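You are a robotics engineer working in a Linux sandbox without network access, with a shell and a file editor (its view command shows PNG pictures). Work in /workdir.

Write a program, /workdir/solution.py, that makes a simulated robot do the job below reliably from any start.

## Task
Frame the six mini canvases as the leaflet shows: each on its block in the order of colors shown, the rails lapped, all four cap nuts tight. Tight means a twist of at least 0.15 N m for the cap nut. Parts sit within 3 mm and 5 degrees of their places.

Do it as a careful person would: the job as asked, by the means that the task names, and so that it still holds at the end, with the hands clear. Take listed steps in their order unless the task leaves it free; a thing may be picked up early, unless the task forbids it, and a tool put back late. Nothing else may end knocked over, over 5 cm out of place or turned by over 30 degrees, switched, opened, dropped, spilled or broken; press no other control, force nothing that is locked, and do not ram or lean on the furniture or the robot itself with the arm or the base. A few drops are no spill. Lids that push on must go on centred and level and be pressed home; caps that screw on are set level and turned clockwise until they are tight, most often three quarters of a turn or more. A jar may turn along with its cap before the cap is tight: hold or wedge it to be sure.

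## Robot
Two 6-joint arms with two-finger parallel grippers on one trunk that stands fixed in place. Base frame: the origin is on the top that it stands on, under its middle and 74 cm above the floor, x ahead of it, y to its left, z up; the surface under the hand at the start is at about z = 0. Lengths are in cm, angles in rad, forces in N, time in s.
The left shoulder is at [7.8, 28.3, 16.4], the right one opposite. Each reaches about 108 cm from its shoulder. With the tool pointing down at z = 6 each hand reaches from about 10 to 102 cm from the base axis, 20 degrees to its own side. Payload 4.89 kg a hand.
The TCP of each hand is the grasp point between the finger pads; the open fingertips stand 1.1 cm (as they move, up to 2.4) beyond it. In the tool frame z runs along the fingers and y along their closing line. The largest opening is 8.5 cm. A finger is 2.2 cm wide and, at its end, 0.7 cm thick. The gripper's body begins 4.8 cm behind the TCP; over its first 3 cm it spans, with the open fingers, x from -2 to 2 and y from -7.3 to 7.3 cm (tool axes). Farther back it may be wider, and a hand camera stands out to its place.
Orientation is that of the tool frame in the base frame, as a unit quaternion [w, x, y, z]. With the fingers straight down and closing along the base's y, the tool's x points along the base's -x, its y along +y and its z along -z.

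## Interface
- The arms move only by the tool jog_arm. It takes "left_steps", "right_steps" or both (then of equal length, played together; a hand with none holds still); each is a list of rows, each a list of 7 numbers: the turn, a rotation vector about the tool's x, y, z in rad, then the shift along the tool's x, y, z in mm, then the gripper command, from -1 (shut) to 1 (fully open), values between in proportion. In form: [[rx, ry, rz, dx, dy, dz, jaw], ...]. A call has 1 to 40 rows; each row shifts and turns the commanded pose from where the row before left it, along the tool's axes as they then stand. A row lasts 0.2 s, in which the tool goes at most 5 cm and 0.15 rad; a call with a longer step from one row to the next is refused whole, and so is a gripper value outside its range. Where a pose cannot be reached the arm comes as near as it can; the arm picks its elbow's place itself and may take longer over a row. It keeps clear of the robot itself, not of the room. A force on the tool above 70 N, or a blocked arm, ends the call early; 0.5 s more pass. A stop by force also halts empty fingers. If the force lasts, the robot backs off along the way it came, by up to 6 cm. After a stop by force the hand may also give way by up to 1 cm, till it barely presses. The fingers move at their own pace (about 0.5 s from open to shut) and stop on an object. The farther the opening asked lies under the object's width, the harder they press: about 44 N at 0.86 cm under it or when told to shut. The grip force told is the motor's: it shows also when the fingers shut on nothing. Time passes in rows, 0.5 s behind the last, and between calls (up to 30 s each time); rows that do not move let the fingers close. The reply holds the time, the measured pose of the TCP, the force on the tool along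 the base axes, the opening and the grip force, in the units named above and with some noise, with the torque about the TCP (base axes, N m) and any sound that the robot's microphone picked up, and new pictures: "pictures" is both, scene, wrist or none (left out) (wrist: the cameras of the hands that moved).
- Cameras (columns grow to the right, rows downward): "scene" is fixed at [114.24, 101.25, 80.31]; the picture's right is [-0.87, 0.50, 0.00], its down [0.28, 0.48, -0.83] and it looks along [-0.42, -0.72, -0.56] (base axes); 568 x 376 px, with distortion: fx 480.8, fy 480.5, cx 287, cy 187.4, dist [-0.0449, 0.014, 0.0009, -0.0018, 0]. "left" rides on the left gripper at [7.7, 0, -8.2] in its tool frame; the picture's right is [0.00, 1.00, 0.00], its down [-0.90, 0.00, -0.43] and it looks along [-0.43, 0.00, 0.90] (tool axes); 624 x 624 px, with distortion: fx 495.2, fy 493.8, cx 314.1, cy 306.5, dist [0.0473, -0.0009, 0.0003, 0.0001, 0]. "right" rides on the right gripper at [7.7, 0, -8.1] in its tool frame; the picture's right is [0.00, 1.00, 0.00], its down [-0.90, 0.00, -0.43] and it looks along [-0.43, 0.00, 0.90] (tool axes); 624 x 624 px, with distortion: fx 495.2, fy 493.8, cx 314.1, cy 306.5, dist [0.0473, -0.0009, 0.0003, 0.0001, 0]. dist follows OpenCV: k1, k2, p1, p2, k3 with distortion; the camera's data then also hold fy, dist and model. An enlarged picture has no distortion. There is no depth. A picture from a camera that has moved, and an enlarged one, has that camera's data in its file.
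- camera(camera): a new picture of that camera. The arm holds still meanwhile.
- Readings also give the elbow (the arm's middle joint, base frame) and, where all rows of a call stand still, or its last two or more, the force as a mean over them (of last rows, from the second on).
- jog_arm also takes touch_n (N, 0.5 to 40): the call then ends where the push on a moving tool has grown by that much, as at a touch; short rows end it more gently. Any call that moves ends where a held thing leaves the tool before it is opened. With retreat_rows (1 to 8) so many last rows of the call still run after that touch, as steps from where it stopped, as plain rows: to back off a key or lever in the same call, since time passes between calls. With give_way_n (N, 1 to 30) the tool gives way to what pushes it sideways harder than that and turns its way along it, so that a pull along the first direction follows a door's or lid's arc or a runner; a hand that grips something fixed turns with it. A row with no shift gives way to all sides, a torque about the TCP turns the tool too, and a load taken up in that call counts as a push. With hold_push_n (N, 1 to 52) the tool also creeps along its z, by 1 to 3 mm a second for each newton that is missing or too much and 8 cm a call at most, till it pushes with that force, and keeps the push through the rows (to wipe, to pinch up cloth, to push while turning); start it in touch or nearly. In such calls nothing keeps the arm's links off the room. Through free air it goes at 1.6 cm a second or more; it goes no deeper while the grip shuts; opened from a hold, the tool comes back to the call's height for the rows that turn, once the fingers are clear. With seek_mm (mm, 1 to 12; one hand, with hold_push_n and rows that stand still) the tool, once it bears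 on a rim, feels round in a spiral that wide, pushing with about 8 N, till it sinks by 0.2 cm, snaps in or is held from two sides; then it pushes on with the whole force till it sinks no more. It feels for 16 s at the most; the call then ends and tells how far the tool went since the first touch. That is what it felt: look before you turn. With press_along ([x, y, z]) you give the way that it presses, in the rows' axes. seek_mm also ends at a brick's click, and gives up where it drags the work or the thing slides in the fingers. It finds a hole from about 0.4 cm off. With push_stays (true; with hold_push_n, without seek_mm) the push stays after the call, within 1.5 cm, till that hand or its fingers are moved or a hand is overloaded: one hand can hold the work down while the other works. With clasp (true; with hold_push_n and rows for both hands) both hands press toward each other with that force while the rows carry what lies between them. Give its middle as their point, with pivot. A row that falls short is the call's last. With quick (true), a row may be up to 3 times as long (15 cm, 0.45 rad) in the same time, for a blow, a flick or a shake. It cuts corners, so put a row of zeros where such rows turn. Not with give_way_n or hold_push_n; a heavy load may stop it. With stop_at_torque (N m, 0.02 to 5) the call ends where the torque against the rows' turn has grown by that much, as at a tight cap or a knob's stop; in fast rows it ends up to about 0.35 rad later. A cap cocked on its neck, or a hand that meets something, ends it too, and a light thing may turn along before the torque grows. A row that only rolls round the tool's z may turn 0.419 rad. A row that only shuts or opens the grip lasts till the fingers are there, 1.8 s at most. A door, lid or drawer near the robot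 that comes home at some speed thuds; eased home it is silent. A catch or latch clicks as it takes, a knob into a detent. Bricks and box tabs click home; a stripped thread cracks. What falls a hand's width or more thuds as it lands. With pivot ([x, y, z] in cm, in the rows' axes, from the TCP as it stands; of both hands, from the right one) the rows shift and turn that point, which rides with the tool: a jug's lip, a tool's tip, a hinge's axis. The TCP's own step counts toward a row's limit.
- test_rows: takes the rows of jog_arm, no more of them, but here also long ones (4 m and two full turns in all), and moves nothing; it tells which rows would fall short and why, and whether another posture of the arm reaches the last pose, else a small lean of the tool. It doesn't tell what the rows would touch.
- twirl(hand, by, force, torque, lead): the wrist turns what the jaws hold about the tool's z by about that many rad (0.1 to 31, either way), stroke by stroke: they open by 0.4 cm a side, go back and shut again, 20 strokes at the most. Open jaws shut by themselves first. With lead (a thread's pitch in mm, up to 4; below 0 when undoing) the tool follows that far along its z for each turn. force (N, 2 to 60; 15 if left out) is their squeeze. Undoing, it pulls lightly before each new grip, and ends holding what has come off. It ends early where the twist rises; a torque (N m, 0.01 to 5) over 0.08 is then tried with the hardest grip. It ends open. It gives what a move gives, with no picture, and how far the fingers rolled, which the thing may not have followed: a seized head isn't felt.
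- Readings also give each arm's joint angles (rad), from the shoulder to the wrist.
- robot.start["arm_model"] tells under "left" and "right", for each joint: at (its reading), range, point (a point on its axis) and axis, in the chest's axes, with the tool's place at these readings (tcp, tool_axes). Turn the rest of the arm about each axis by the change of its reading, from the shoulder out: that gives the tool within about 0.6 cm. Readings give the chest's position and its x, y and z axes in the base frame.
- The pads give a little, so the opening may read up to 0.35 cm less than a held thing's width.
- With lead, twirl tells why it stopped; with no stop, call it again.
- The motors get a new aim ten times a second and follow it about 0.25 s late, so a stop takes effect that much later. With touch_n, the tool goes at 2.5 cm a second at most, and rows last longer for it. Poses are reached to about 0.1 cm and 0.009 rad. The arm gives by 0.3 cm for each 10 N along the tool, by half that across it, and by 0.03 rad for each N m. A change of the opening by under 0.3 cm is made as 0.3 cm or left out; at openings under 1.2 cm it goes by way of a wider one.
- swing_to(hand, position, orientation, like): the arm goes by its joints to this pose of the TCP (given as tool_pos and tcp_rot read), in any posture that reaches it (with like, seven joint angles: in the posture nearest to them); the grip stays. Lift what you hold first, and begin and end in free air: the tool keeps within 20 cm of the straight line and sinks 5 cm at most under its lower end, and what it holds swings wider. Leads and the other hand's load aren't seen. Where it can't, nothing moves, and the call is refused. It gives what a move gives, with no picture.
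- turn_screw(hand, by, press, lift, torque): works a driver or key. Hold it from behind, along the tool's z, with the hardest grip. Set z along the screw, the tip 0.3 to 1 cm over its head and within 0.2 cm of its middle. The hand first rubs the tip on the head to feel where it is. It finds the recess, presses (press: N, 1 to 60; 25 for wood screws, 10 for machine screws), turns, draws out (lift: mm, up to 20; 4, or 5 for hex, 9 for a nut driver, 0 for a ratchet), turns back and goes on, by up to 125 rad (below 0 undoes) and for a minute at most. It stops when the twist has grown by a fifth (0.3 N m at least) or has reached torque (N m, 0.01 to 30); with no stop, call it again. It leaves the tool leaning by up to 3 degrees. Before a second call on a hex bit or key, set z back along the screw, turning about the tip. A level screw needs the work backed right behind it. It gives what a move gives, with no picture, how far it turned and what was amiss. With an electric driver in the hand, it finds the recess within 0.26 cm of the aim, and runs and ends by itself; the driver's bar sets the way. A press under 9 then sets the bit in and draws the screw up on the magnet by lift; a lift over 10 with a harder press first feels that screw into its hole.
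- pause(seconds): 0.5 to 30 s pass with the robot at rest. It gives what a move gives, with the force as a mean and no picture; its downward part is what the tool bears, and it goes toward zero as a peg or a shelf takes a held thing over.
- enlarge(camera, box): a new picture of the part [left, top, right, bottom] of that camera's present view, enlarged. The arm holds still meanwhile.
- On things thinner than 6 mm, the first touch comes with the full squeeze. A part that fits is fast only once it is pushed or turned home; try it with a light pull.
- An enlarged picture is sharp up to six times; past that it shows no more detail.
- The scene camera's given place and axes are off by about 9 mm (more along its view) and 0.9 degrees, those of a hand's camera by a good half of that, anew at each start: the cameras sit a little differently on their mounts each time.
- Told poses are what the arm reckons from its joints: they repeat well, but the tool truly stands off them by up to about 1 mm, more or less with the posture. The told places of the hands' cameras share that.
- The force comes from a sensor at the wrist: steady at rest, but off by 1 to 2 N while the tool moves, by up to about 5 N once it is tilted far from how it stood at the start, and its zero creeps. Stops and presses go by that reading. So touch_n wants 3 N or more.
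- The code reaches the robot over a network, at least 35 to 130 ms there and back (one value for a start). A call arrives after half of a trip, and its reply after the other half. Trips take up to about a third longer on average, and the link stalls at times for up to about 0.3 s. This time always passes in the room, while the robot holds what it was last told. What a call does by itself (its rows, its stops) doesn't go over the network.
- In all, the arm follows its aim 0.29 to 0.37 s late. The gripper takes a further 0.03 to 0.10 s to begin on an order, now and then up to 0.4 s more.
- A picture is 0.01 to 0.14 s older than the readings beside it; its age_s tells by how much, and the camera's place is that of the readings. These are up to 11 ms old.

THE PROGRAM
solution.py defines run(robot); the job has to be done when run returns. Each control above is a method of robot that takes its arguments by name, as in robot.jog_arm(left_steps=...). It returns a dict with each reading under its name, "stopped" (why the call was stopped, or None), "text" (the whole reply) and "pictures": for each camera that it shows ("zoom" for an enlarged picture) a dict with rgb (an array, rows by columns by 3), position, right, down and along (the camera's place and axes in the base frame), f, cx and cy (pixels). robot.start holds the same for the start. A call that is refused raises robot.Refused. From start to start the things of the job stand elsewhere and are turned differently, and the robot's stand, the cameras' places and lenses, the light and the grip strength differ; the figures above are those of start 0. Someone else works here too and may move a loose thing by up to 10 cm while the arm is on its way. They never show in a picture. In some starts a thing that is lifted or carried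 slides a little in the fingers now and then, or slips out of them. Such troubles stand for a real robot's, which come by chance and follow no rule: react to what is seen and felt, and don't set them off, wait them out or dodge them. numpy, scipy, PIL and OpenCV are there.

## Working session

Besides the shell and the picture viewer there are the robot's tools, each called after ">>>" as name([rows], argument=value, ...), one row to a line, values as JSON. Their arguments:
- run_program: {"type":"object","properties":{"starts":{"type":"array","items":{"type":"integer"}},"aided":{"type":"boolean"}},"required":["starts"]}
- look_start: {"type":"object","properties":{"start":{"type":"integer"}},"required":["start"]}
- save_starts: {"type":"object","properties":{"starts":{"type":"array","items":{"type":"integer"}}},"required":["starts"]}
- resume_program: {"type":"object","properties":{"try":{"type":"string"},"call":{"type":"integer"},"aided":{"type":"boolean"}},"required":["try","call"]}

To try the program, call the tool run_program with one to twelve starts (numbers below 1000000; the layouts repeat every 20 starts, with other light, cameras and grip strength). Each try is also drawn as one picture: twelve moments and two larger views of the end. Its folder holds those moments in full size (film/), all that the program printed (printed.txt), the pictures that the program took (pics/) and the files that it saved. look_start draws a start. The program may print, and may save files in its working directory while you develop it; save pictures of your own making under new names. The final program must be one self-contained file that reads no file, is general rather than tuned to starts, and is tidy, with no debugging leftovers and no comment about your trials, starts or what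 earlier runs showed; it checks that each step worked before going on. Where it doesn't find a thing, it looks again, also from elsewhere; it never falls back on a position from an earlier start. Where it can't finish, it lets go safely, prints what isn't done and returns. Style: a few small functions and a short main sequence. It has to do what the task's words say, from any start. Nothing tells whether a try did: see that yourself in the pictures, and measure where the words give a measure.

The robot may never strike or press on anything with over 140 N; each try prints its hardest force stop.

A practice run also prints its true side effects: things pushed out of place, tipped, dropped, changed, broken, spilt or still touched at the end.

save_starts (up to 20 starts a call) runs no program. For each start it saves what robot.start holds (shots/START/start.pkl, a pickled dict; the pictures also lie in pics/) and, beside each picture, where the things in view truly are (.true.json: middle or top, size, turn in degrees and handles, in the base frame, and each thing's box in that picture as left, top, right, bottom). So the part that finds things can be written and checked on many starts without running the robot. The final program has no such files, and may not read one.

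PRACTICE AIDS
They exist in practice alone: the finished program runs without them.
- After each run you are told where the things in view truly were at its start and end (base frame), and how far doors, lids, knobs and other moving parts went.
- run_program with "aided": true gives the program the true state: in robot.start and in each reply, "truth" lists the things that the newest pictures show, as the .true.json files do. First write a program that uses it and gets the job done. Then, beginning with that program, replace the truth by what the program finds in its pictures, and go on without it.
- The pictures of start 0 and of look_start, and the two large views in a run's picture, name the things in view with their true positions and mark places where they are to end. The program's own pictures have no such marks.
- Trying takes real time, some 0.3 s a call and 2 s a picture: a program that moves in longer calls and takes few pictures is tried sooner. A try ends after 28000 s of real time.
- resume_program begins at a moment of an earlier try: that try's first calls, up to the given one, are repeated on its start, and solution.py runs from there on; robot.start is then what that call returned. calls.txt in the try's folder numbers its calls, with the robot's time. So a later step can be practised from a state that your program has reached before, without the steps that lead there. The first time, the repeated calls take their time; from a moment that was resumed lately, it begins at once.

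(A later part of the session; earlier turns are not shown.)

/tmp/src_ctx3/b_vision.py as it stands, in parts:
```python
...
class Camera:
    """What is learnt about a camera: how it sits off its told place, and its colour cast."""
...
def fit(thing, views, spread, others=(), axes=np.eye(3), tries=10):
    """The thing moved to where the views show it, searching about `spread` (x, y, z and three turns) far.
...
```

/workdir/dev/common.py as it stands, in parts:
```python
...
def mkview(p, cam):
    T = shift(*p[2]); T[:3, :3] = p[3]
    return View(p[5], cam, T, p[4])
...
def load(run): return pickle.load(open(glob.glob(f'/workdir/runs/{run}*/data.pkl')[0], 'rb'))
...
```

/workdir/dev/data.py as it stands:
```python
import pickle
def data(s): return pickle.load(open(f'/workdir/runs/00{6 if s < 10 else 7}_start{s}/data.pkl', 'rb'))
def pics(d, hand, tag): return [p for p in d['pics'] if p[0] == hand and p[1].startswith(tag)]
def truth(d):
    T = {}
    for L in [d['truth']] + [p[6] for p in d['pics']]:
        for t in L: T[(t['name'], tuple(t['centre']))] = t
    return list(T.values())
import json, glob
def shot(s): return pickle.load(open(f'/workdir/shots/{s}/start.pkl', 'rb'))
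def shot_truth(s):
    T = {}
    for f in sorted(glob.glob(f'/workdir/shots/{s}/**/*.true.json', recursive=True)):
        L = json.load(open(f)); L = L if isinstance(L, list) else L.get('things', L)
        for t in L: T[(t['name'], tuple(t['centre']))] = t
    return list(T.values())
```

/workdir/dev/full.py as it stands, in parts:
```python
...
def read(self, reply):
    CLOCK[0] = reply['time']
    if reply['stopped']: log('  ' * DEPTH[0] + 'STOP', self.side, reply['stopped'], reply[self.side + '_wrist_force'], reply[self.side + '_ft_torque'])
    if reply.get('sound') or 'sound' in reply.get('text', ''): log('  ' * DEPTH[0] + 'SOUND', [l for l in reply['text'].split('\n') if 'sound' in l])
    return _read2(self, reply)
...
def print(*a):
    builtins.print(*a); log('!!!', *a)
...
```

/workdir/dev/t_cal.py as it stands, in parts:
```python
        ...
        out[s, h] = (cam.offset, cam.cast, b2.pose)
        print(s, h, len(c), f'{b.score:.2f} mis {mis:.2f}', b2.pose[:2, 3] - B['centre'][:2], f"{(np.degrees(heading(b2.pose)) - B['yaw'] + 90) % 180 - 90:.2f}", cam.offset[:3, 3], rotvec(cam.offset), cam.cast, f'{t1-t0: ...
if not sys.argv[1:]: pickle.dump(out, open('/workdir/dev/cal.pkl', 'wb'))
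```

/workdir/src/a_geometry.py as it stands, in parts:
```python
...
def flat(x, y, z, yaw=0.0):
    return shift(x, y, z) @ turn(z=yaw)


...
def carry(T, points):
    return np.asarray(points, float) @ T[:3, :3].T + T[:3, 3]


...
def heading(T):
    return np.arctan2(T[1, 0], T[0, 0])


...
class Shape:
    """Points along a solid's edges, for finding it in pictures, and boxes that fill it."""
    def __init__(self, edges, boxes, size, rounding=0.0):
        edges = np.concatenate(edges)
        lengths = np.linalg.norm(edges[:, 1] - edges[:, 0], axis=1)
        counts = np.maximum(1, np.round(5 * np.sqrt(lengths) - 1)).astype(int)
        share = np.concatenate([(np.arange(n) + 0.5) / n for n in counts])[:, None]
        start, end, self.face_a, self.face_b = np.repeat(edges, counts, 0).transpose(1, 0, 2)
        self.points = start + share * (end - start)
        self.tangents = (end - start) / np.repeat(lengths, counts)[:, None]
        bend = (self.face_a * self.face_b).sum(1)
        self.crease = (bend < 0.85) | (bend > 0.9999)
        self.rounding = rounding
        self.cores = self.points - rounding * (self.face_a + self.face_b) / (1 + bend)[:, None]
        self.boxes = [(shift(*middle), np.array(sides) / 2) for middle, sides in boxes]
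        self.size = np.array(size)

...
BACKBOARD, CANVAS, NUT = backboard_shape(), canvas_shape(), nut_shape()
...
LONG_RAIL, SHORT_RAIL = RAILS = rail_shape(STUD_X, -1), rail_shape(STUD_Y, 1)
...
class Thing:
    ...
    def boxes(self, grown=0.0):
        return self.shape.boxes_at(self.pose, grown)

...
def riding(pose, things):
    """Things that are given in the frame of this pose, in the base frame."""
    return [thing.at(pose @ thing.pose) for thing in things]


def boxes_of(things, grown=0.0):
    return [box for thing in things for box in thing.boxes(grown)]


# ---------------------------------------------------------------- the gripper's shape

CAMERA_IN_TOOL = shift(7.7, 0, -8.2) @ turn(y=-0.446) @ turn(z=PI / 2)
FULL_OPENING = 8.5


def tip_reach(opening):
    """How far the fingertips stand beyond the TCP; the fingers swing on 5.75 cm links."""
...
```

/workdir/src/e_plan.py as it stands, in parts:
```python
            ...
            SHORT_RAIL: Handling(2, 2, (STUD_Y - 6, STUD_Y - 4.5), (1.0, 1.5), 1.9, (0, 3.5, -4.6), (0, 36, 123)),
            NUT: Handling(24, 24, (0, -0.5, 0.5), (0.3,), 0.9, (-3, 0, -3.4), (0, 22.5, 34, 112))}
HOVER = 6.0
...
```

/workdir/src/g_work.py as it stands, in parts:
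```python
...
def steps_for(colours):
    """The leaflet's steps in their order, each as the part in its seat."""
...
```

View /workdir/runs/020_start34/film.png

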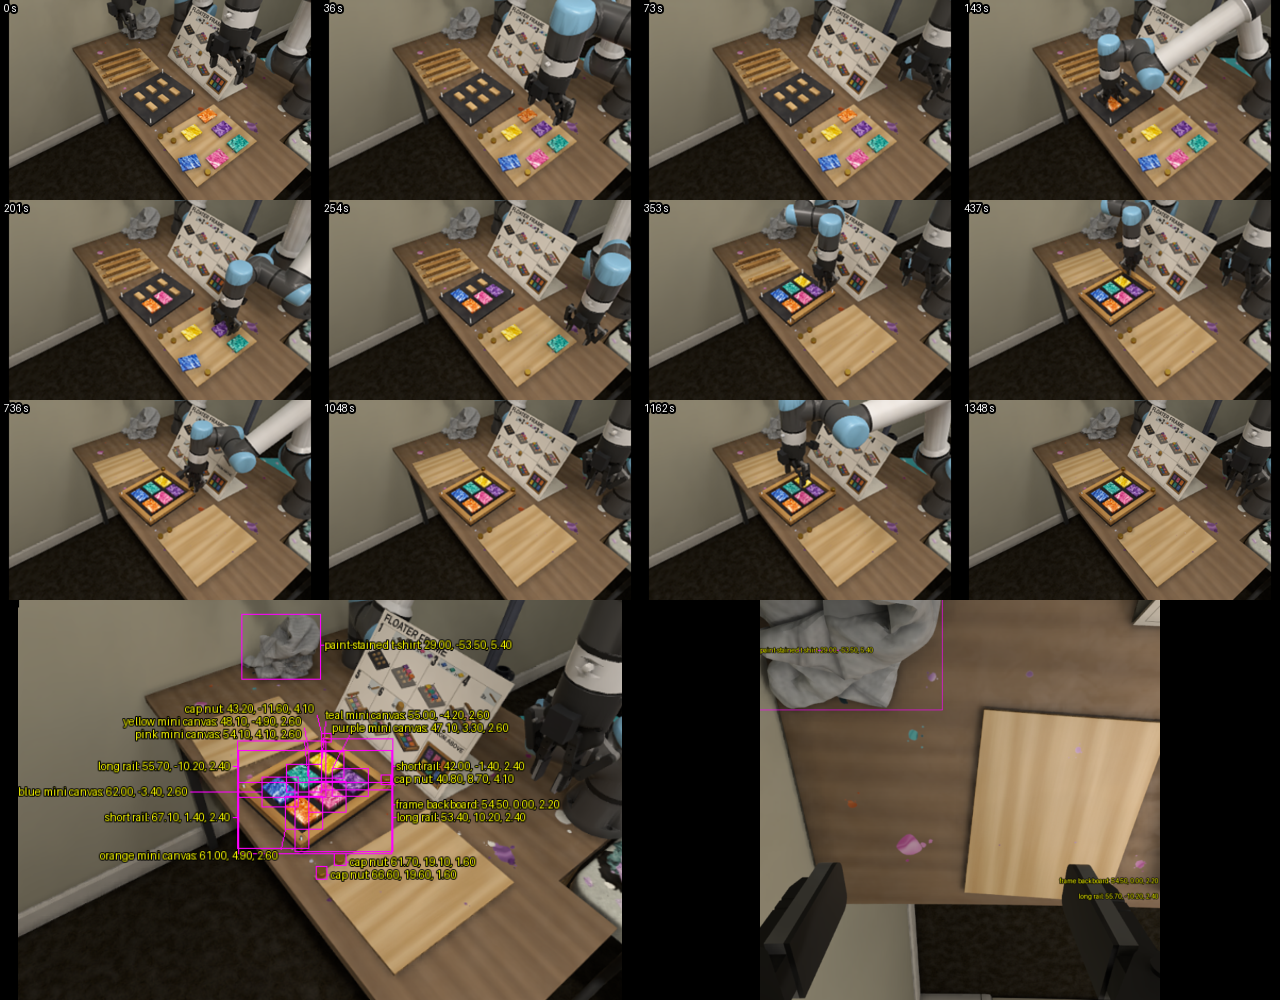

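```bash
cd /workdir && awk '/long rail 1/{f=1} f' runs/020_start34/log.txt | sed 's/the force on the tool changed by as much as was asked; the commanded pose now lies on the row.s line, as far along as the tool got/touch/' | cut -c1-230 | head -175; python3 -c "
import sys; sys.path.insert(0,'dev')
from data import *
for s in range(20):
    T=truth(data(s)); b=[t for t in T if 'backboard' in t['name']][0]; print(s,b['centre'],b['yaw'],end='; ')
print(b)"
```

```text
312s > install (<long rail 1 [0.00 10.20 2.40 | 0.00 z 0.000 0.000 1.00] 0.00>)
  best_move () = (<grip right c0.5 o3.3 <long rail [56.26 -25.83 1.88 | 175.84 z 0.000 0.000 1.00] 0.84> hold [6.60 -0.00 2.42 | -0.00 z -0.000 0.000 -1.00]> [53.53 10.17 2.40 | -172.99 z 0.000 -0.000 1.00])
  open 3.30 -> 3.33 F 0.1
  locate (<long rail [56.26 -25.83 1.88 | 175.84 z 0.000 0.000 1.00] 0.84> (v55 v56)) = <long rail [56.30 -25.84 1.91 | 175.86 z 0.000 -0.000 1.00] 0.82>
  settle 4s [ 0.011 -0.018  0.032] [ 0.004 -0.     0.002]
  feel False [49.82 -25.41 4.40 | 175.76 z -0.000 -0.004 -1.00] off [ 0.101 -0.048  0.062] F [0.8, -0.5, 0.4] w 3.33
  328s > lift ()
    open 1.30 -> 2.20 F 40.2
  332s > lower ()
    fit (<long rail [54.08 6.70 7.23 | -173.36 z -0.001 -0.008 1.00] 0.00> (v57)) = <long rail [54.05 6.65 7.37 | -172.91 z -0.000 -0.011 1.00] 0.94>
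    fit (<backboard [54.78 0.05 -0.00 | 7.01 z 0.000 -0.000 1.00] 0.91> (v57)) = <backboard [54.84 -0.09 -0.00 | 7.11 z 0.000 -0.000 1.00] 0.87>
    settle 5s [-0.035  0.022 -0.023] [-0.001 -0.001  0.002]
    feel False [47.19 9.25 6.04 | -173.12 z 0.002 -0.006 -1.00] off [ 0.07  -0.07  -0.063] F [0.5, -0.3, 0.0] w 2.2
    STOP right stopped in row 5 (right hand): touch [0.2, -1.5, 0.7] [0.07, -0.02, -0.18]
    feel True [47.11 9.38 4.90 | -172.66 z 0.001 -0.008 -1.00] off [-0.05  -0.03   0.547] F [0.2, -1.5, 0.7] w 2.2
  lower  = [53.57 10.03 2.40 | -172.89 z 0.000 -0.000 1.00]
  open 2.70 -> 2.73 F 0.0
  348s > check ()
    fit (<backboard [54.84 -0.09 -0.00 | 7.11 z 0.000 -0.000 1.00] 0.87> (v58 v59)) = <backboard [54.83 -0.07 -0.00 | 7.09 z 0.000 -0.000 1.00] 0.80>
    locate (<long rail 1 [53.57 10.06 2.40 | 7.09 z 0.000 -0.000 1.00] 0.00> (v58 v59)) = <long rail 1 [53.56 10.12 2.44 | 6.99 z 0.000 -0.000 1.00] 0.91>
350s > install (<long rail 2 [0.00 -10.20 2.40 | 0.00 z 0.000 0.000 1.00] 0.00>)
  best_move () = (<grip right c0.5 o3.3 <long rail [55.43 -37.41 1.87 | 175.86 z -0.000 -0.000 1.00] 0.84> hold [6.60 -0.00 2.42 | -0.00 z -0.000 0.000 -1.00]> [56.09 -10.19 2.40 | -172.91 z 0.000 -0.000 1.00])
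  open 3.30 -> 3.33 F 0.0
  locate (<long rail [55.43 -37.41 1.87 | 175.86 z -0.000 -0.000 1.00] 0.84> (v60 v61)) = <long rail [55.45 -37.40 1.85 | 175.84 z -0.000 -0.000 1.00] 0.83>
  settle 3s [ 0.01   0.021 -0.034] [-0.002  0.002 -0.001]
  feel False [48.94 -36.90 4.32 | 175.99 z 0.006 -0.004 -1.00] off [0.07  0.021 0.046] F [0.5, -0.6, 0.8] w 3.33
  362s > lift ()
    open 1.30 -> 2.20 F 32.7
  365s > lower ()
    fit (<long rail [55.62 -6.71 7.05 | -173.04 z 0.001 -0.005 1.00] 0.00> (v62)) = <long rail [55.60 -6.72 7.00 | -173.05 z 0.040 0.000 1.00] 0.94>
    fit (<backboard [54.83 -0.07 -0.00 | 7.09 z 0.000 -0.000 1.00] 0.80> (v62)) = <backboard [54.84 -0.10 -0.00 | 6.85 z 0.000 -0.000 1.00] 0.88>
    settle 2s [ 0.027  0.029 -0.002] [-0. -0.  0.]
    feel False [49.51 -10.97 6.05 | -172.89 z 0.054 0.005 -1.00] off [-0.01  -0.01   0.028] F [1.2, 0.3, 1.7] w 2.2
    STOP right stopped in row 5 (right hand): touch [0.6, 0.2, 1.1] [0.12, -0.12, 0.02]
    feel True [49.45 -11.10 4.90 | -173.34 z 0.046 0.003 -1.00] off [-0.06  -0.03   0.628] F [0.6, 0.2, 1.1] w 2.2
  lower  = [56.06 -10.22 2.40 | -173.15 z 0.000 -0.000 1.00]
  open 2.70 -> 2.73 F 0.1
  379s > check ()
    fit (<backboard [54.84 -0.10 -0.00 | 6.85 z 0.000 -0.000 1.00] 0.88> (v63 v64)) = <backboard [54.82 -0.07 -0.00 | 6.96 z 0.000 -0.000 1.00] 0.77>
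    locate (<long rail 2 [56.06 -10.20 2.40 | 6.96 z 0.000 -0.000 1.00] 0.00> (v63 v64)) = <long rail 2 [56.02 -10.29 2.46 | 6.96 z 0.000 -0.000 1.00] 0.94>
381s > install (<short rail 1 [12.60 0.00 2.40 | 90.00 z 0.000 0.000 1.00] 0.00>)
  best_move () = (<grip right c0.5 o3.3 <short rail [56.86 -31.70 1.87 | 175.86 z 0.000 0.000 1.00] 0.79> hold [4.20 -0.00 2.42 | -0.00 z -0.000 0.000 -1.00]> [67.33 1.45 2.40 | -83.04 z 0.000 -0.000 1.00])
  open 3.30 -> 3.33 F 0.1
  locate (<short rail [56.86 -31.70 1.87 | 175.86 z 0.000 0.000 1.00] 0.79> (v65 v66)) = <short rail [56.86 -31.70 1.89 | 175.84 z -0.000 0.000 1.00] 0.81>
  settle 4s [-0.034 -0.002  0.037] [-0.002  0.     0.001]
  feel False [52.67 -31.38 4.31 | 175.76 z 0.000 0.002 -1.00] off [-0.004  0.018 -0.003] F [0.2, -0.7, 0.4] w 3.33
  393s > lift ()
    open 1.30 -> 2.20 F 40.5
  396s > lower ()
    fit (<short rail [63.77 1.08 6.77 | -82.95 z 0.002 0.007 1.00] 0.00> (v67)) = <short rail [63.86 0.94 6.84 | -82.86 z 0.005 0.009 1.00] 0.90>
    fit (<backboard [54.82 -0.07 -0.00 | 6.96 z 0.000 -0.000 1.00] 0.77> (v67)) = <backboard [54.79 -0.10 -0.00 | 6.92 z 0.000 -0.000 1.00] 0.91>
    settle 3s [ 0.004 -0.029 -0.008] [-0.001 -0.001 -0.002]
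    feel False [67.66 -2.65 6.08 | -83.11 z 0.000 -0.000 -1.00] off [-0.02   0.01   0.002] F [0.3, -0.5, 0.0] w 2.2
    STOP right stopped in row 5 (right hand): touch [-0.2, -0.7, 1.6] [-0.01, 0.04, -0.02]
    feel True [67.78 -2.60 4.80 | -83.35 z -0.001 0.001 -1.00] off [ 0.    -0.01   0.472] F [-0.2, -0.7, 1.6] w 2.2
  lower  = [67.30 1.42 2.40 | -83.08 z 0.000 -0.000 1.00]
  open 2.70 -> 2.67 F 0.0
  412s > check ()
    fit (<backboard [54.79 -0.10 -0.00 | 6.92 z 0.000 -0.000 1.00] 0.91> (v68 v69)) = <backboard [54.80 -0.08 -0.00 | 6.91 z 0.000 -0.000 1.00] 0.86>
    locate (<short rail 1 [67.31 1.44 2.40 | 96.91 z 0.000 -0.000 1.00] 0.00> (v68 v69)) = <short rail 1 [67.38 1.47 2.43 | 96.98 z 0.000 -0.000 1.00] 0.89>
414s > install (<short rail 2 [-12.60 0.00 2.40 | 90.00 z 0.000 0.000 1.00] 0.00>)
  best_move () = (<grip right c0.6 o3.3 <short rail [57.69 -20.13 1.89 | 175.85 z -0.000 -0.000 1.00] 0.85> hold [4.20 -0.00 2.42 | -0.00 z -0.000 0.000 -1.00]> [42.29 -1.59 2.40 | -83.09 z 0.000 -0.000 1.00])
  open 3.30 -> 3.27 F 0.1
  locate (<short rail [57.69 -20.13 1.89 | 175.85 z -0.000 -0.000 1.00] 0.85> (v70 v71)) = <short rail [57.70 -20.12 1.89 | 175.87 z -0.000 -0.000 1.00] 0.87>
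  settle 2s [-0.028  0.024  0.067] [-0.002  0.006  0.002]
  feel False [53.56 -19.83 4.26 | 176.33 z 0.006 0.002 -1.00] off [ 0.052 -0.016 -0.053] F [0.1, -0.2, 0.4] w 3.27
  426s > lift ()
    open 1.30 -> 2.20 F 33.3
  428s > lower ()
    fit (<short rail [45.82 -1.15 6.98 | -83.33 z -0.003 0.004 1.00] 0.00> (v72)) = <short rail [45.93 -1.24 7.12 | -83.15 z -0.010 0.000 1.00] 0.89>
    fit (<backboard [54.80 -0.08 -0.00 | 6.91 z 0.000 -0.000 1.00] 0.86> (v72)) = <backboard [54.81 -0.05 -0.00 | 6.94 z 0.000 -0.000 1.00] 0.85>
    settle 3s [-0.01   0.013 -0.006] [-0.007 -0.002  0.002]
    feel False [42.74 -5.57 5.96 | -82.87 z -0.016 0.000 -1.00] off [ 0.03   0.    -0.046] F [0.4, -0.3, -0.1] w 2.2
    STOP right stopped in row 5 (right hand): touch [1.1, 0.5, 0.9] [0.06, 0.05, -0.06]
    feel True [42.60 -5.57 4.79 | -82.71 z -0.011 0.002 -1.00] off [-0.02   0.02   0.534] F [1.1, 0.5, 0.9] w 2.2
  lower  = [42.31 -1.57 2.40 | -83.06 z 0.000 -0.000 1.00]
  open 2.70 -> 2.73 F 0.0
  444s > check ()
    fit (<backboard [54.81 -0.05 -0.00 | 6.94 z 0.000 -0.000 1.00] 0.85> (v73 v74)) = <backboard [54.81 -0.10 -0.00 | 6.91 z 0.000 -0.000 1.00] 0.79>
    locate (<short rail 2 [42.30 -1.62 2.40 | 96.91 z 0.000 -0.000 1.00] 0.00> (v73 v74)) = <short rail 2 [42.21 -1.60 2.42 | 96.89 z 0.000 -0.000 1.00] 0.88>
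446s > install (<cap nut 1 [-12.60 -10.20 4.10 | 0.00 z 0.000 0.000 1.00] 0.00>)
  best_move () = (<grip left c0.6 o3.2 <cap nut [61.98 41.50 1.60 | 0.00 z 0.000 0.000 1.00] 0.93> hold [-0.00 -0.00 2.03 | -165.00 z 0.000 0.000 -1.00]> [43.53 -11.75 4.10 | -53.09 z 0.000 -0.000 1.00])
  open 3.20 -> 3.20 F 0.0
  locate (<cap nut [61.98 41.50 1.60 | 0.00 z 0.000 0.000 1.00] 0.93> (v75 v76)) = <cap nut [62.01 41.49 1.61 | 0.00 z 0.000 0.000 1.00] 0.91>
  settle 5s [ 0.019 -0.027 -0.01 ] [ 0.004 -0.001  0.003]
  feel False [62.00 41.50 3.52 | -164.60 z -0.006 0.001 -1.00] off [-0.011  0.013 -0.12 ] F [0.0, -0.5, 0.3] w 3.2
  465s > lift ()
    open 1.20 -> 2.08 F 40.4
  468s > lower ()
    fit (<cap nut [45.86 -13.64 7.47 | -53.21 z -0.000 0.002 1.00] 0.00> (v77)) = <cap nut [45.96 -13.56 7.37 | -53.43 z -0.001 0.001 1.00] 0.95>
    fit (<backboard [54.81 -0.10 -0.00 | 6.91 z 0.000 -0.000 1.00] 0.79> (v77)) = <backboard [54.97 -0.12 -0.00 | 6.09 z 0.000 -0.000 1.00] 0.84>
    fit (<stud [43.53 -11.60 0.00 | 0.00 z 0.000 0.000 1.00] 0.00> (v77)) = <stud [43.51 -11.60 -0.00 | 0.00 z -0.000 -0.000 1.00] 0.90>
    settle 6s [-0.027 -0.008  0.093] [-0.005 -0.004  0.002]
    STOP left stopped in row 5 (left hand): touch [0.5, -0.6, 1.1] [0.07, 0.08, -0.03]
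    feel True [43.39 -11.64 6.63 | 141.46 z 0.001 0.004 -1.00] off [0.    0.02  0.903] F [0.5, -0.6, 1.1] w 2.08
  lower  = [43.51 -11.60 4.10 | -53.91 z 0.000 -0.000 1.00]
  481s > tighten ()
    open 3.20 -> 3.20 F 0.2
    settle 2s [ 0.036 -0.004 -0.002] [-0.001 -0.002 -0.004]
    twirl dz -0.39 [43.36 -11.54 6.28 | -18.53 z -0.007 0.007 -1.00] w 3.2 {'left_mean force': [0.29, -0.52, 0.05], 'right_mean force': [0.43, -0.27, -0.08], 'fingers rolled': 18.5, 'strokes': 7} time: 545.6 ; left_tool_pos: [43.3
    twirl dz -0.20 [43.25 -11.53 6.08 | -18.53 z 0.005 0.007 -1.00] w 3.2 {'left_mean force': [0.0, -0.43, -0.15], 'right_mean force': [0.48, -0.46, -0.09], 'fingers rolled': 15.708, 'strokes': 6} time: 604.9 ; left_tool_pos: [43.
    STOP left the twist at the wrist rose to the torque asked for [-0.2, -0.9, 0.2] [0.12, -0.02, -0.02]
    twirl dz -0.07 [43.24 -11.50 6.01 | 156.10 z 0.008 0.007 -1.00] w 3.15 {'left_mean force': [-0.12, -0.53, 0.02], 'right_mean force': [0.56, -0.22, -0.02], 'fingers rolled': 3.962, 'strokes': 4} time: 638.5 ; left_tool_pos: [43
  open 3.20 -> 3.15 F 0.0
  641s > check ()
    fit (<backboard [54.97 -0.12 -0.00 | 6.09 z 0.000 -0.000 1.00] 0.84> (v78 v79)) = <backboard [54.67 0.11 -0.00 | 6.63 z 0.000 -0.000 1.00] 0.86>
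    locate (<cap nut 1 [43.34 -11.48 4.10 | 6.63 z 0.000 -0.000 1.00] 0.00> (v78 v79)) = <cap nut 1 [43.30 -11.45 4.14 | 0.00 z 0.000 0.000 1.00] 0.85>
645s > install (<cap nut 2 [-12.60 10.20 4.10 | 0.00 z 0.000 0.000 1.00] 0.00>)
  best_move () = (<grip left c0.6 o3.2 <cap nut [63.73 24.31 1.59 | 0.00 z 0.000 0.000 1.00] 0.95> hold [-0.00 0.00 2.03 | 180.00 z 0.000 0.000 -1.00]> [40.98 8.78 4.10 | -23.37 z 0.000 -0.000 1.00])
  open 3.20 -> 3.15 F 0.1
  locate (<cap nut [63.73 24.31 1.59 | 0.00 z 0.000 0.000 1.00] 0.95> (v80 v81)) = <cap nut [63.72 24.32 1.67 | 0.00 z 0.000 0.000 1.00] 0.92>
  settle 2s [-0.034  0.016 -0.026] [0.008 0.002 0.002]
  feel False [63.75 24.29 3.72 | 179.89 z 0.004 -0.002 -1.00] off [ 0.026 -0.034  0.024] F [-0.1, -0.6, 0.1] w 3.15
  656s > lift ()
    open 1.20 -> 2.00 F 40.8
  659s > lower ()
    fit (<cap nut [43.80 7.50 7.49 | -23.20 z 0.001 -0.003 1.00] 0.00> (v82)) = <cap nut [43.88 7.49 7.34 | -23.26 z 0.003 -0.004 1.00] 0.94>
    fit (<backboard [54.67 0.11 -0.00 | 6.63 z 0.000 -0.000 1.00] 0.86> (v82)) = <backboard [54.67 0.08 -0.00 | 6.51 z 0.000 -0.000 1.00] 0.85>
    fit (<stud [41.00 8.78 0.00 | 0.00 z 0.000 0.000 1.00] 0.00> (v82)) = <stud [40.97 8.79 -0.00 | -0.00 z 0.000 0.000 1.00] 0.92>
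    settle 6s [ 0.035 -0.004  0.041] [ 0.002  0.005 -0.004]
    STOP left stopped in row 5 (left hand): touch [0.0, -1.0, 0.1] [0.16, -0.05, -0.01]
    feel True [40.95 8.78 6.79 | 156.68 z -0.001 -0.004 -1.00] off [0.03  0.01  0.881] F [0.0, -1.0, 0.1] w 2.0
  lower  = [40.97 8.79 4.10 | -23.49 z 0.000 -0.000 1.00]
  671s > tighten ()
    open 3.20 -> 3.20 F 0.2
    settle 3s [-0.012  0.018  0.061] [-0.001  0.004 -0.006]
    twirl dz -0.32 [40.87 8.81 6.40 | -3.09 z 0.004 -0.012 -1.00] w 3.12 {'left_mean force': [0.09, -0.68, 0.0], 'right_mean force': [0.71, -0.1, -0.11], 'fingers rolled': 18.5, 'strokes': 7} time: 735.9 ; left_tool_pos: [40.87, 8
    twirl dz -0.32 [40.87 8.80 6.08 | -3.56 z -0.014 -0.004 -1.00] w 3.12 {'left_mean force': [-0.2, -0.77, -0.69], 'right_mean force': [0.82, 0.04, -0.26], 'fingers rolled': 18.85, 'strokes': 7} time: 805.9 ; left_tool_pos: [40.8
    STOP left the twist at the wrist rose to the torque asked for [-0.1, -0.9, -0.2] [0.11, -0.01, -0.01]
    twirl dz -0.01 [40.82 8.79 6.07 | 152.59 z -0.005 -0.003 -1.00] w 3.12 {'left_mean force': [-0.12, -0.93, -0.25], 'right_mean force': [0.94, 0.09, -0.29], 'fingers rolled': 0.314, 'strokes': 2} time: 825.5 ; left_tool_pos: [40
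  open 3.20 -> 3.12 F 0.1
  828s > check ()
    fit (<backboard [54.67 0.08 -0.00 | 6.51 z 0.000 -0.000 1.00] 0.85> (v83 v84)) = <backboard [55.42 0.14 -0.00 | 6.75 z 0.000 -0.000 1.00] 0.94>
    locate (<cap nut 2 [41.71 8.78 4.10 | 6.75 z 0.000 -0.000 1.00] 0.00> (v83 v84)) = <cap nut 2 [40.93 8.76 4.05 | 0.00 z 0.000 0.000 1.00] 0.88>
!!! At the cap nut 2: the cap nut 2 does not sit right.
  831s > empty_hands ()
  831s > survey ()
    find_backboard () = <backboard [54.61 0.04 -0.00 | 6.64 z -0.000 -0.000 1.00] 0.76>
    find_parts () = (<cap nut [61.95 19.33 1.55 | 0.00 z 0.000 0.000 1.00] 0.92> <cap nut [66.66 19.73 1.54 | 0.00 z 0.000 0.000 1.00] 0.93> <cap nut [46.60 -2.39 1.78 | -82.91 z -0.117 0.945 -0.31] 0.99>)
  best_move () = (<grip left c0.6 o3.2 <cap nut [61.95 19.33 1.55 | 0.00 z 0.000 0.000 1.00] 0.92> hold [-0.00 0.00 2.03 | 180.00 z 0.000 0.000 -1.00]> [40.92 8.71 4.10 | -23.36 z -0.000 -0.000 1.00])
  open 3.20 -> 3.25 F 0.1
  locate (<cap nut [61.95 19.33 1.55 | 0.00 z 0.000 0.000 1.00] 0.92> (v97 v98)) = <cap nut [61.95 19.33 1.59 | 0.00 z 0.000 0.000 1.00] 0.92>
  settle 2s [-0.014 -0.038  0.023] [ 0.006  0.004 -0.   ]
  feel False [61.95 19.35 3.54 | 180.00 z 0.002 0.002 -1.00] off [-0.004  0.022 -0.077] F [-0.1, -1.0, -0.1] w 3.25
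  903s > lift ()
    open 1.20 -> 2.05 F 31.9
  907s > lower ()
    fit (<cap nut [43.54 7.55 7.50 | -23.43 z -0.001 0.002 1.00] 0.00> (v99)) = <cap nut [43.62 7.61 7.41 | -23.28 z 0.003 -0.001 1.00] 0.94>
    fit (<backboard [54.61 0.04 -0.00 | 6.64 z -0.000 -0.000 1.00] 0.76> (v99)) = <backboard [55.60 0.19 -0.00 | 6.62 z -0.000 0.000 1.00] 0.70>
    fit (<stud [41.91 8.86 0.00 | 0.00 z 0.000 0.000 1.00] 0.00> (v99)) = <stud [41.83 9.05 -0.00 | -0.00 z 0.000 0.000 1.00] 0.66>
    settle 3s [ 0.013 -0.001 -0.048] [-0.001 -0.003  0.   ]
    STOP left stopped in row 2 (left hand): touch [0.3, -1.0, 0.0] [0.09, -0.01, -0.01]
    feel True [41.85 8.82 7.42 | 156.46 z 0.010 -0.002 -1.00] off [ 0.03  -0.02   1.682] F [0.3, -1.0, 0.0] w 2.05
    fit (<cap nut [44.67 7.65 7.50 | -23.39 z 0.006 -0.008 1.00] 0.00> (v100)) = <cap nut [44.63 7.67 7.58 | -21.92 z 0.004 -0.013 1.00] 0.95>
    fit (<backboard [55.60 0.19 -0.00 | 6.62 z -0.000 0.000 1.00] 0.70> (v100)) = <backboard [54.86 0.08 -0.00 | 6.32 z 0.000 -0.000 1.00] 0.66>
    fit (<stud [41.22 8.83 0.00 | 0.00 z 0.000 0.000 1.00] 0.00> (v100)) = <stud [41.12 8.75 0.00 | -0.00 z 0.000 -0.000 1.00] 0.51>
    settle 3s [ 0.008 -0.036 -0.026] [-0.008 -0.002  0.   ]
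    STOP left stopped in row 2 (left hand): touch [0.6, -0.5, 0.5] [0.06, 0.05, -0.03]
    feel True [41.18 8.76 7.43 | 154.71 z 0.010 -0.000 -1.00] off [0.01  0.    1.774] F [0.6, -0.5, 0.5] w 2.0
    fit (<cap nut [43.97 7.56 7.55 | -23.68 z 0.005 0.003 1.00] 0.00> (v101)) = <cap nut [44.01 7.59 7.49 | -23.85 z 0.012 0.001 1.00] 0.93>
    fit (<backboard [54.86 0.08 -0.00 | 6.32 z 0.000 -0.000 1.00] 0.66> (v101)) = <backboard [54.90 0.07 -0.00 | 6.41 z 0.000 -0.000 1.00] 0.75>
    fit (<stud [41.24 8.80 0.00 | 0.00 z 0.000 0.000 1.00] 0.00> (v101)) = <stud [41.49 8.89 -0.00 | -0.00 z 0.000 0.000 1.00] 0.55>
    settle 5s [ 0.021 -0.031  0.01 ] [-0.003 -0.004  0.   ]
    STOP left stopped in row 2 (left hand): touch [0.3, -1.3, 0.1] [0.15, 0.0, -0.03]
    feel True [41.15 8.71 7.44 | 154.93 z 0.017 -0.008 -1.00] off [0.   0.   1.72] F [0.3, -1.3, 0.1] w 2.0
!!! At the cap nut 2: the cap nut does not go in.
  934s > empty_hands ()
    934s > set_down ()
      STOP left stopped in row 19 (left hand): touch [0.2, -0.9, 0.4] [0.12, 0.0, 0.01]
      feel True [61.91 19.23 3.54 | 178.63 z 0.014 -0.002 -1.00] off [0.032 0.005 0.331] F [0.2, -0.9, 0.4] w 2.0
      open 2.60 -> 2.65 F 0.0
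  945s > survey ()
    find_backboard () = <backboard [54.64 0.03 0.00 | 6.70 z 0.000 0.000 1.00] 0.75>
    find_parts () = (<cap nut [61.94 19.26 1.56 | 0.00 z 0.000 0.000 1.00] 0.95> <cap nut [66.65 19.74 1.54 | 0.00 z 0.000 0.000 1.00] 0.95> <cap nut [46.35 -2.45 1.77 | 0.00 z 0.000 0.000 1.00] 0.95>)
  best_move () = (<grip left c0.6 o3.2 <cap nut [61.94 19.26 1.56 | 0.00 z 0.000 0.000 1.00] 0.95> hold [-0.00 0.00 2.03 | 165.00 z 0.000 -0.000 -1.00]> [40.94 8.69 4.10 | -8.30 z 0.000 0.000 1.00])
0 [56.8, 1.0, 2.2] -174.0; 1 [50.2, 0.6, 2.2] -12.0; 2 [58.5, 0.1, 2.2] 77.0; 3 [47.6, 3.5, 2.2] 90.0; 4 [50.2, 0.1, 2.2] 92.0; 5 [53.9, -4.0, 2.2] 1.0; 6 [52.7, 5.9, 2.2] -158.0; 7 [65.9, 3.9, 2.2] -91.0; 8 [55.7, -0.2, 2.2] 89.0; 9 [59.2, 1.0, 2.2] 17.0; 10 [54.7, 1.4, 2.2] 92.0; 11 [56.6, 0.2, 2.2] -103.0; 12 [51.1, 1.0, 2.2] 78.0; 13 [55.2, 5.2, 2.2] 92.0; 14 [54.7, -0.1, 2.2] -173.0; 15 [50.4, 1.2, 2.2] 91.0; 16 [49.0, -0.4, 2.2] -83.0; 17 [50.3, -0.7, 2.2] 88.0; 18 [54.7, 4.1, 2.2] 93.0; 19 [46.8, 2.7, 2.2] 93.0; {'name': 'frame backboard', 'centre': [46.8, 2.7, 2.2], 'size': [27.4, 22.6, 4.3], 'yaw': 93.0, 'tilt': 0, 'foot_top_z': [0.0, 4.3]}
```

```bash
cd /workdir && tail -3 runs/020_start34/log.txt | cut -c1-200 && python3 - <<'EOF'
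import re
def sub(f, a, b):
    s = open(f).read(); assert s.count(a) == 1, (f, a, s.count(a)); open(f, 'w').write(s.replace(a, b))
sub('src/a_geometry.py', '''        edges = np.concatenate(edges)
        lengths''', '''        self.edges = edges = np.concatenate(edges)
        lengths''')
sub('src/a_geometry.py', '''    return [box for thing in things for box in thing.boxes(grown)]
''', '''    return [box for thing in things for box in thing.boxes(grown)]


def frame_shape(seated):
    """The backboard and the parts that are seated on it, as one shape."""
    edges = [np.concatenate([carry(part.pose, part.shape.edges[:, :2]), part.shape.edges[:, 2:] @ part.pose[:3, :3].T], 1) for part in seated]
    shape = Shape([BACKBOARD.edges, *edges], [], BACKBOARD.size, 0.1)
    shape.boxes = [*BACKBOARD.boxes, *boxes_of(seated)]
    return shape
''')
sub('src/e_plan.py', '(0, 22.5, 34, 112)', '(0, 22.5, 34, 45, 112)')
EOF
cat > dev/t_board.py <<'EOF'
from common import *
def ps(T): return f'[{T[0,3]:.2f} {T[1,3]:.2f} {T[2,3]:.2f}|{np.degrees(heading(T)):.2f}]'
d = load('020_start34'); cams = {}
for h, (o, c) in d['cams'].items(): cams[h] = Camera(); cams[h].offset, cams[h].cast = o, c
steps = steps_for([None] * 6); n = -1; rng = np.random.default_rng(1)
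F = [f for f in d['fits'] if f[1] == 'backboard'][:26]
for k, (_, name, pose, score, idx) in enumerate(F):
    views = [mkview(d['pics'][i], cams[d['pics'][i][0]]) for i in idx]
    seated = steps[:min((k + 1) // 2, 12)]
    cover = []
    if k % 2 == 0:
        cover = [Thing('h', {'c': CANVAS, 'l': LONG_RAIL, 's': SHORT_RAIL, 'n': NUT}[f[1].replace('cap ', '')[0]], f[2]) for f in d['fits'] if f[4] == idx and f[1] not in ('backboard', 'stud')][:1]
    start = flat(54.75 + rng.uniform(-.3, .3), rng.uniform(-.3, .3), 0, np.radians(7 + rng.uniform(-1, 1))); t0 = time.time()
    a = fit(Thing('f', frame_shape(seated), start), views, (0.5, 0.5, 0, 0, 0, 0.02), cover, tries=3); t1 = time.time()
    b = fit(Thing('b', BACKBOARD, a.pose), views, (0.08, 0.08, 0, 0, 0, 0.003), cover + riding(a.pose, seated), tries=0)
    print(k, idx, d['pics'][idx[0]][0][0], 'old', ps(pose), f'{score:.2f} whole', ps(a.pose), f'{a.score:.2f} {t1 - t0:.1f}s polished', ps(b.pose), f'{b.score:.2f}')
EOF
cd dev && python3 t_board.py && python3 t_plan2.py 30 36
```

```text
      feel True [61.74 19.16 3.70 | 162.75 z 0.026 -0.012 -1.00] off [ 0.021 -0.025  0.24 ] F [-0.1, -1.1, 0.8] w 2.08
      open 2.60 -> 2.55 F 0.1
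END 1348s cpu 189s views 170 to do 3 board <backboard [54.91 0.10 -0.00 | 6.42 z 0.000 0.000 1.00] 0.77>
0 [27] l old [54.77 0.00 0.00|7.09] 0.90 whole [54.77 0.01 -0.00|7.09] 0.88 0.2s polished [54.77 0.00 -0.00|7.10] 0.89
1 [28, 29] l old [54.76 0.02 0.00|7.06] 0.93 whole [54.77 0.02 -0.00|7.04] 0.92 0.6s polished [54.76 0.02 -0.00|7.06] 0.93
2 [32] l old [54.76 0.03 0.00|7.14] 0.90 whole [54.76 0.02 0.00|7.07] 0.90 0.3s polished [54.76 0.03 0.00|7.14] 0.90
3 [33, 34] l old [54.75 0.02 -0.00|7.12] 0.93 whole [54.77 0.01 0.00|7.02] 0.90 0.7s polished [54.75 0.02 0.00|7.12] 0.93
4 [37] l old [54.76 0.06 -0.00|7.13] 0.91 whole [54.76 0.03 0.00|6.95] 0.83 0.2s polished [54.76 0.06 0.00|7.11] 0.91
5 [38, 39] l old [54.75 0.03 -0.00|7.08] 0.90 whole [54.76 0.02 0.00|7.04] 0.89 0.5s polished [54.75 0.03 0.00|7.08] 0.90
6 [42] l old [54.77 0.03 -0.00|7.14] 0.91 whole [54.77 0.03 0.00|7.14] 0.91 0.2s polished [54.77 0.03 0.00|7.14] 0.91
7 [43, 44] l old [54.76 0.02 0.00|7.09] 0.92 whole [54.78 -0.00 -0.00|6.95] 0.89 0.5s polished [54.76 0.02 -0.00|7.09] 0.92
8 [47] l old [54.76 0.02 -0.00|7.13] 0.91 whole [54.77 0.01 0.00|7.02] 0.88 0.2s polished [54.76 0.02 -0.00|7.12] 0.91
9 [48, 49] l old [54.76 0.04 -0.00|7.13] 0.93 whole [54.78 0.00 -0.00|6.98] 0.90 0.5s polished [54.76 0.04 -0.00|7.12] 0.93
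10 [52] l old [54.77 0.05 -0.00|7.19] 0.94 whole [54.79 0.03 -0.00|7.04] 0.90 0.2s polished [54.77 0.05 -0.00|7.18] 0.94
11 [53, 54] l old [54.78 0.05 -0.00|7.01] 0.91 whole [54.79 -0.02 -0.00|7.01] 0.91 0.4s polished [54.78 0.04 -0.00|6.99] 0.91
12 [57] r old [54.84 -0.09 -0.00|7.11] 0.87 whole [54.83 -0.11 -0.00|7.04] 0.85 0.2s polished [54.83 -0.09 -0.00|7.09] 0.87
13 [58, 59] r old [54.83 -0.07 -0.00|7.09] 0.80 whole [54.80 -0.02 -0.00|6.91] 0.74 0.7s polished [54.83 -0.08 -0.00|7.06] 0.78
14 [62] r old [54.84 -0.10 -0.00|6.85] 0.88 whole [54.85 -0.12 -0.00|6.82] 0.85 0.2s polished [54.84 -0.10 -0.00|6.85] 0.88
15 [63, 64] r old [54.82 -0.07 -0.00|6.96] 0.77 whole [54.84 -0.15 -0.00|6.87] 0.79 0.6s polished [54.83 -0.08 -0.00|6.90] 0.77
16 [67] r old [54.79 -0.10 -0.00|6.92] 0.91 whole [54.79 -0.13 0.00|6.76] 0.81 0.3s polished [54.79 -0.09 -0.00|6.89] 0.92
17 [68, 69] r old [54.80 -0.08 -0.00|6.91] 0.86 whole [54.85 -0.10 0.00|7.06] 0.74 0.8s polished [54.80 -0.09 0.00|6.94] 0.87
18 [72] r old [54.81 -0.05 -0.00|6.94] 0.85 whole [54.86 -0.12 -0.00|6.78] 0.75 0.3s polished [54.83 -0.07 -0.00|6.83] 0.84
19 [73, 74] r old [54.81 -0.10 -0.00|6.91] 0.79 whole [54.74 -0.12 0.00|6.80] 0.70 0.6s polished [54.81 -0.11 0.00|6.89] 0.79
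20 [77] l old [54.97 -0.12 -0.00|6.09] 0.84 whole [54.84 0.02 -0.00|6.78] 0.69 0.2s polished [54.81 0.04 0.00|6.85] 0.76
21 [78, 79] l old [54.67 0.11 -0.00|6.63] 0.86 whole [54.66 0.09 -0.00|6.51] 0.85 0.7s polished [54.69 0.08 -0.00|6.53] 0.00
22 [82] l old [54.67 0.08 -0.00|6.51] 0.85 whole [54.64 0.05 0.00|6.42] 0.77 0.3s polished [54.67 0.07 0.00|6.48] 0.84
23 [83, 84] l old [55.42 0.14 -0.00|6.75] 0.94 whole [54.63 0.08 -0.00|6.50] 0.81 0.8s polished [54.65 0.03 -0.00|6.53] 0.78
24 [99] l old [55.60 0.19 -0.00|6.62] 0.70 whole [54.60 0.10 -0.00|6.59] 0.78 0.3s polished [54.63 0.08 -0.00|6.61] 0.79
25 [100] l old [54.86 0.08 -0.00|6.32] 0.66 whole [54.64 0.12 -0.00|6.61] 0.77 0.4s polished [54.65 0.09 0.00|6.59] 0.79
30
    LEAFLET [20.0 8.8 -0.00|89 z -0.00 0.00 1.00] -> [22.5 2.0 0.00|90 z -0.00 0.00 1.00] right 4.9 -2.0
    seat canvas left 4.9 [55.5 39.6 1.51|0 z -0.00 0.00 1.00] hold [-0.0 0.0 1.81|180 z 0.00 0.00 -1.00] 6.1 tool [55.5 39.6 3.32|-180 z 0.00 -0.00 -1.00] -> [50.6 1.3 4.38|-178 z 0.00 0.00 -1.00] 
    stage cap nut left 0.8 [56.8 17.6 0.97|94 z 0.07 -1.00 -0.00] hold [-2.0 0.0 0.00|180 z 1.00 0.00 -0.00] 3.2 tool [56.8 17.6 3.00|94 z -0.00 0.00 -1.00] -> [57.9 31.5 3.54|158 z 0.66 -0.26 -0.71] [59.2 30.9 2.11|-22 z 0.66 -0.26 0.71]
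    llllllrrrrllll orange60 pink0 purple-50 blue-122 teal-158 yellow84 3s
36
    seat canvas left 2.5 [54.5 18.4 1.37|-180 z -0.01 -0.28 0.96] hold [-0.0 -0.7 1.62|-90 z 0.00 0.38 -0.92] 8.100000000000001 tool [54.5 18.6 3.11|90 z 0.01 -0.11 -0.99] -> [53.9 -6.2 4.19|97 z 0.05 -0.38 -0.92] 
    stage cap nut left 1.0 [70.1 30.8 0.96|-172 z 0.99 0.13 -0.00] hold [-1.9 0.0 0.78|180 z 0.92 0.00 -0.38] 3.2 tool [70.9 30.9 2.84|-172 z -0.38 -0.05 -0.92] -> [54.5 31.0 3.74|180 z 0.55 -0.00 -0.83] [55.6 31.0 2.04|-0 z 0.56 -0.00 0.83]
    stage cap nut left 0.9 [60.4 17.1 1.01|84 z -0.10 -0.99 -0.00] hold [-2.0 0.0 0.00|180 z 1.00 0.00 -0.00] 3.2 tool [60.4 17.1 3.03|84 z 0.00 0.00 -1.00] -> [54.2 31.0 3.54|180 z 0.71 -0.00 -0.71] [55.6 31.0 2.11|-0 z 0.71 -0.00 0.71]
    llllllrrrrrlll orange59 pink-1 purple-53 blue-118 teal-157 yellow85 3s
```

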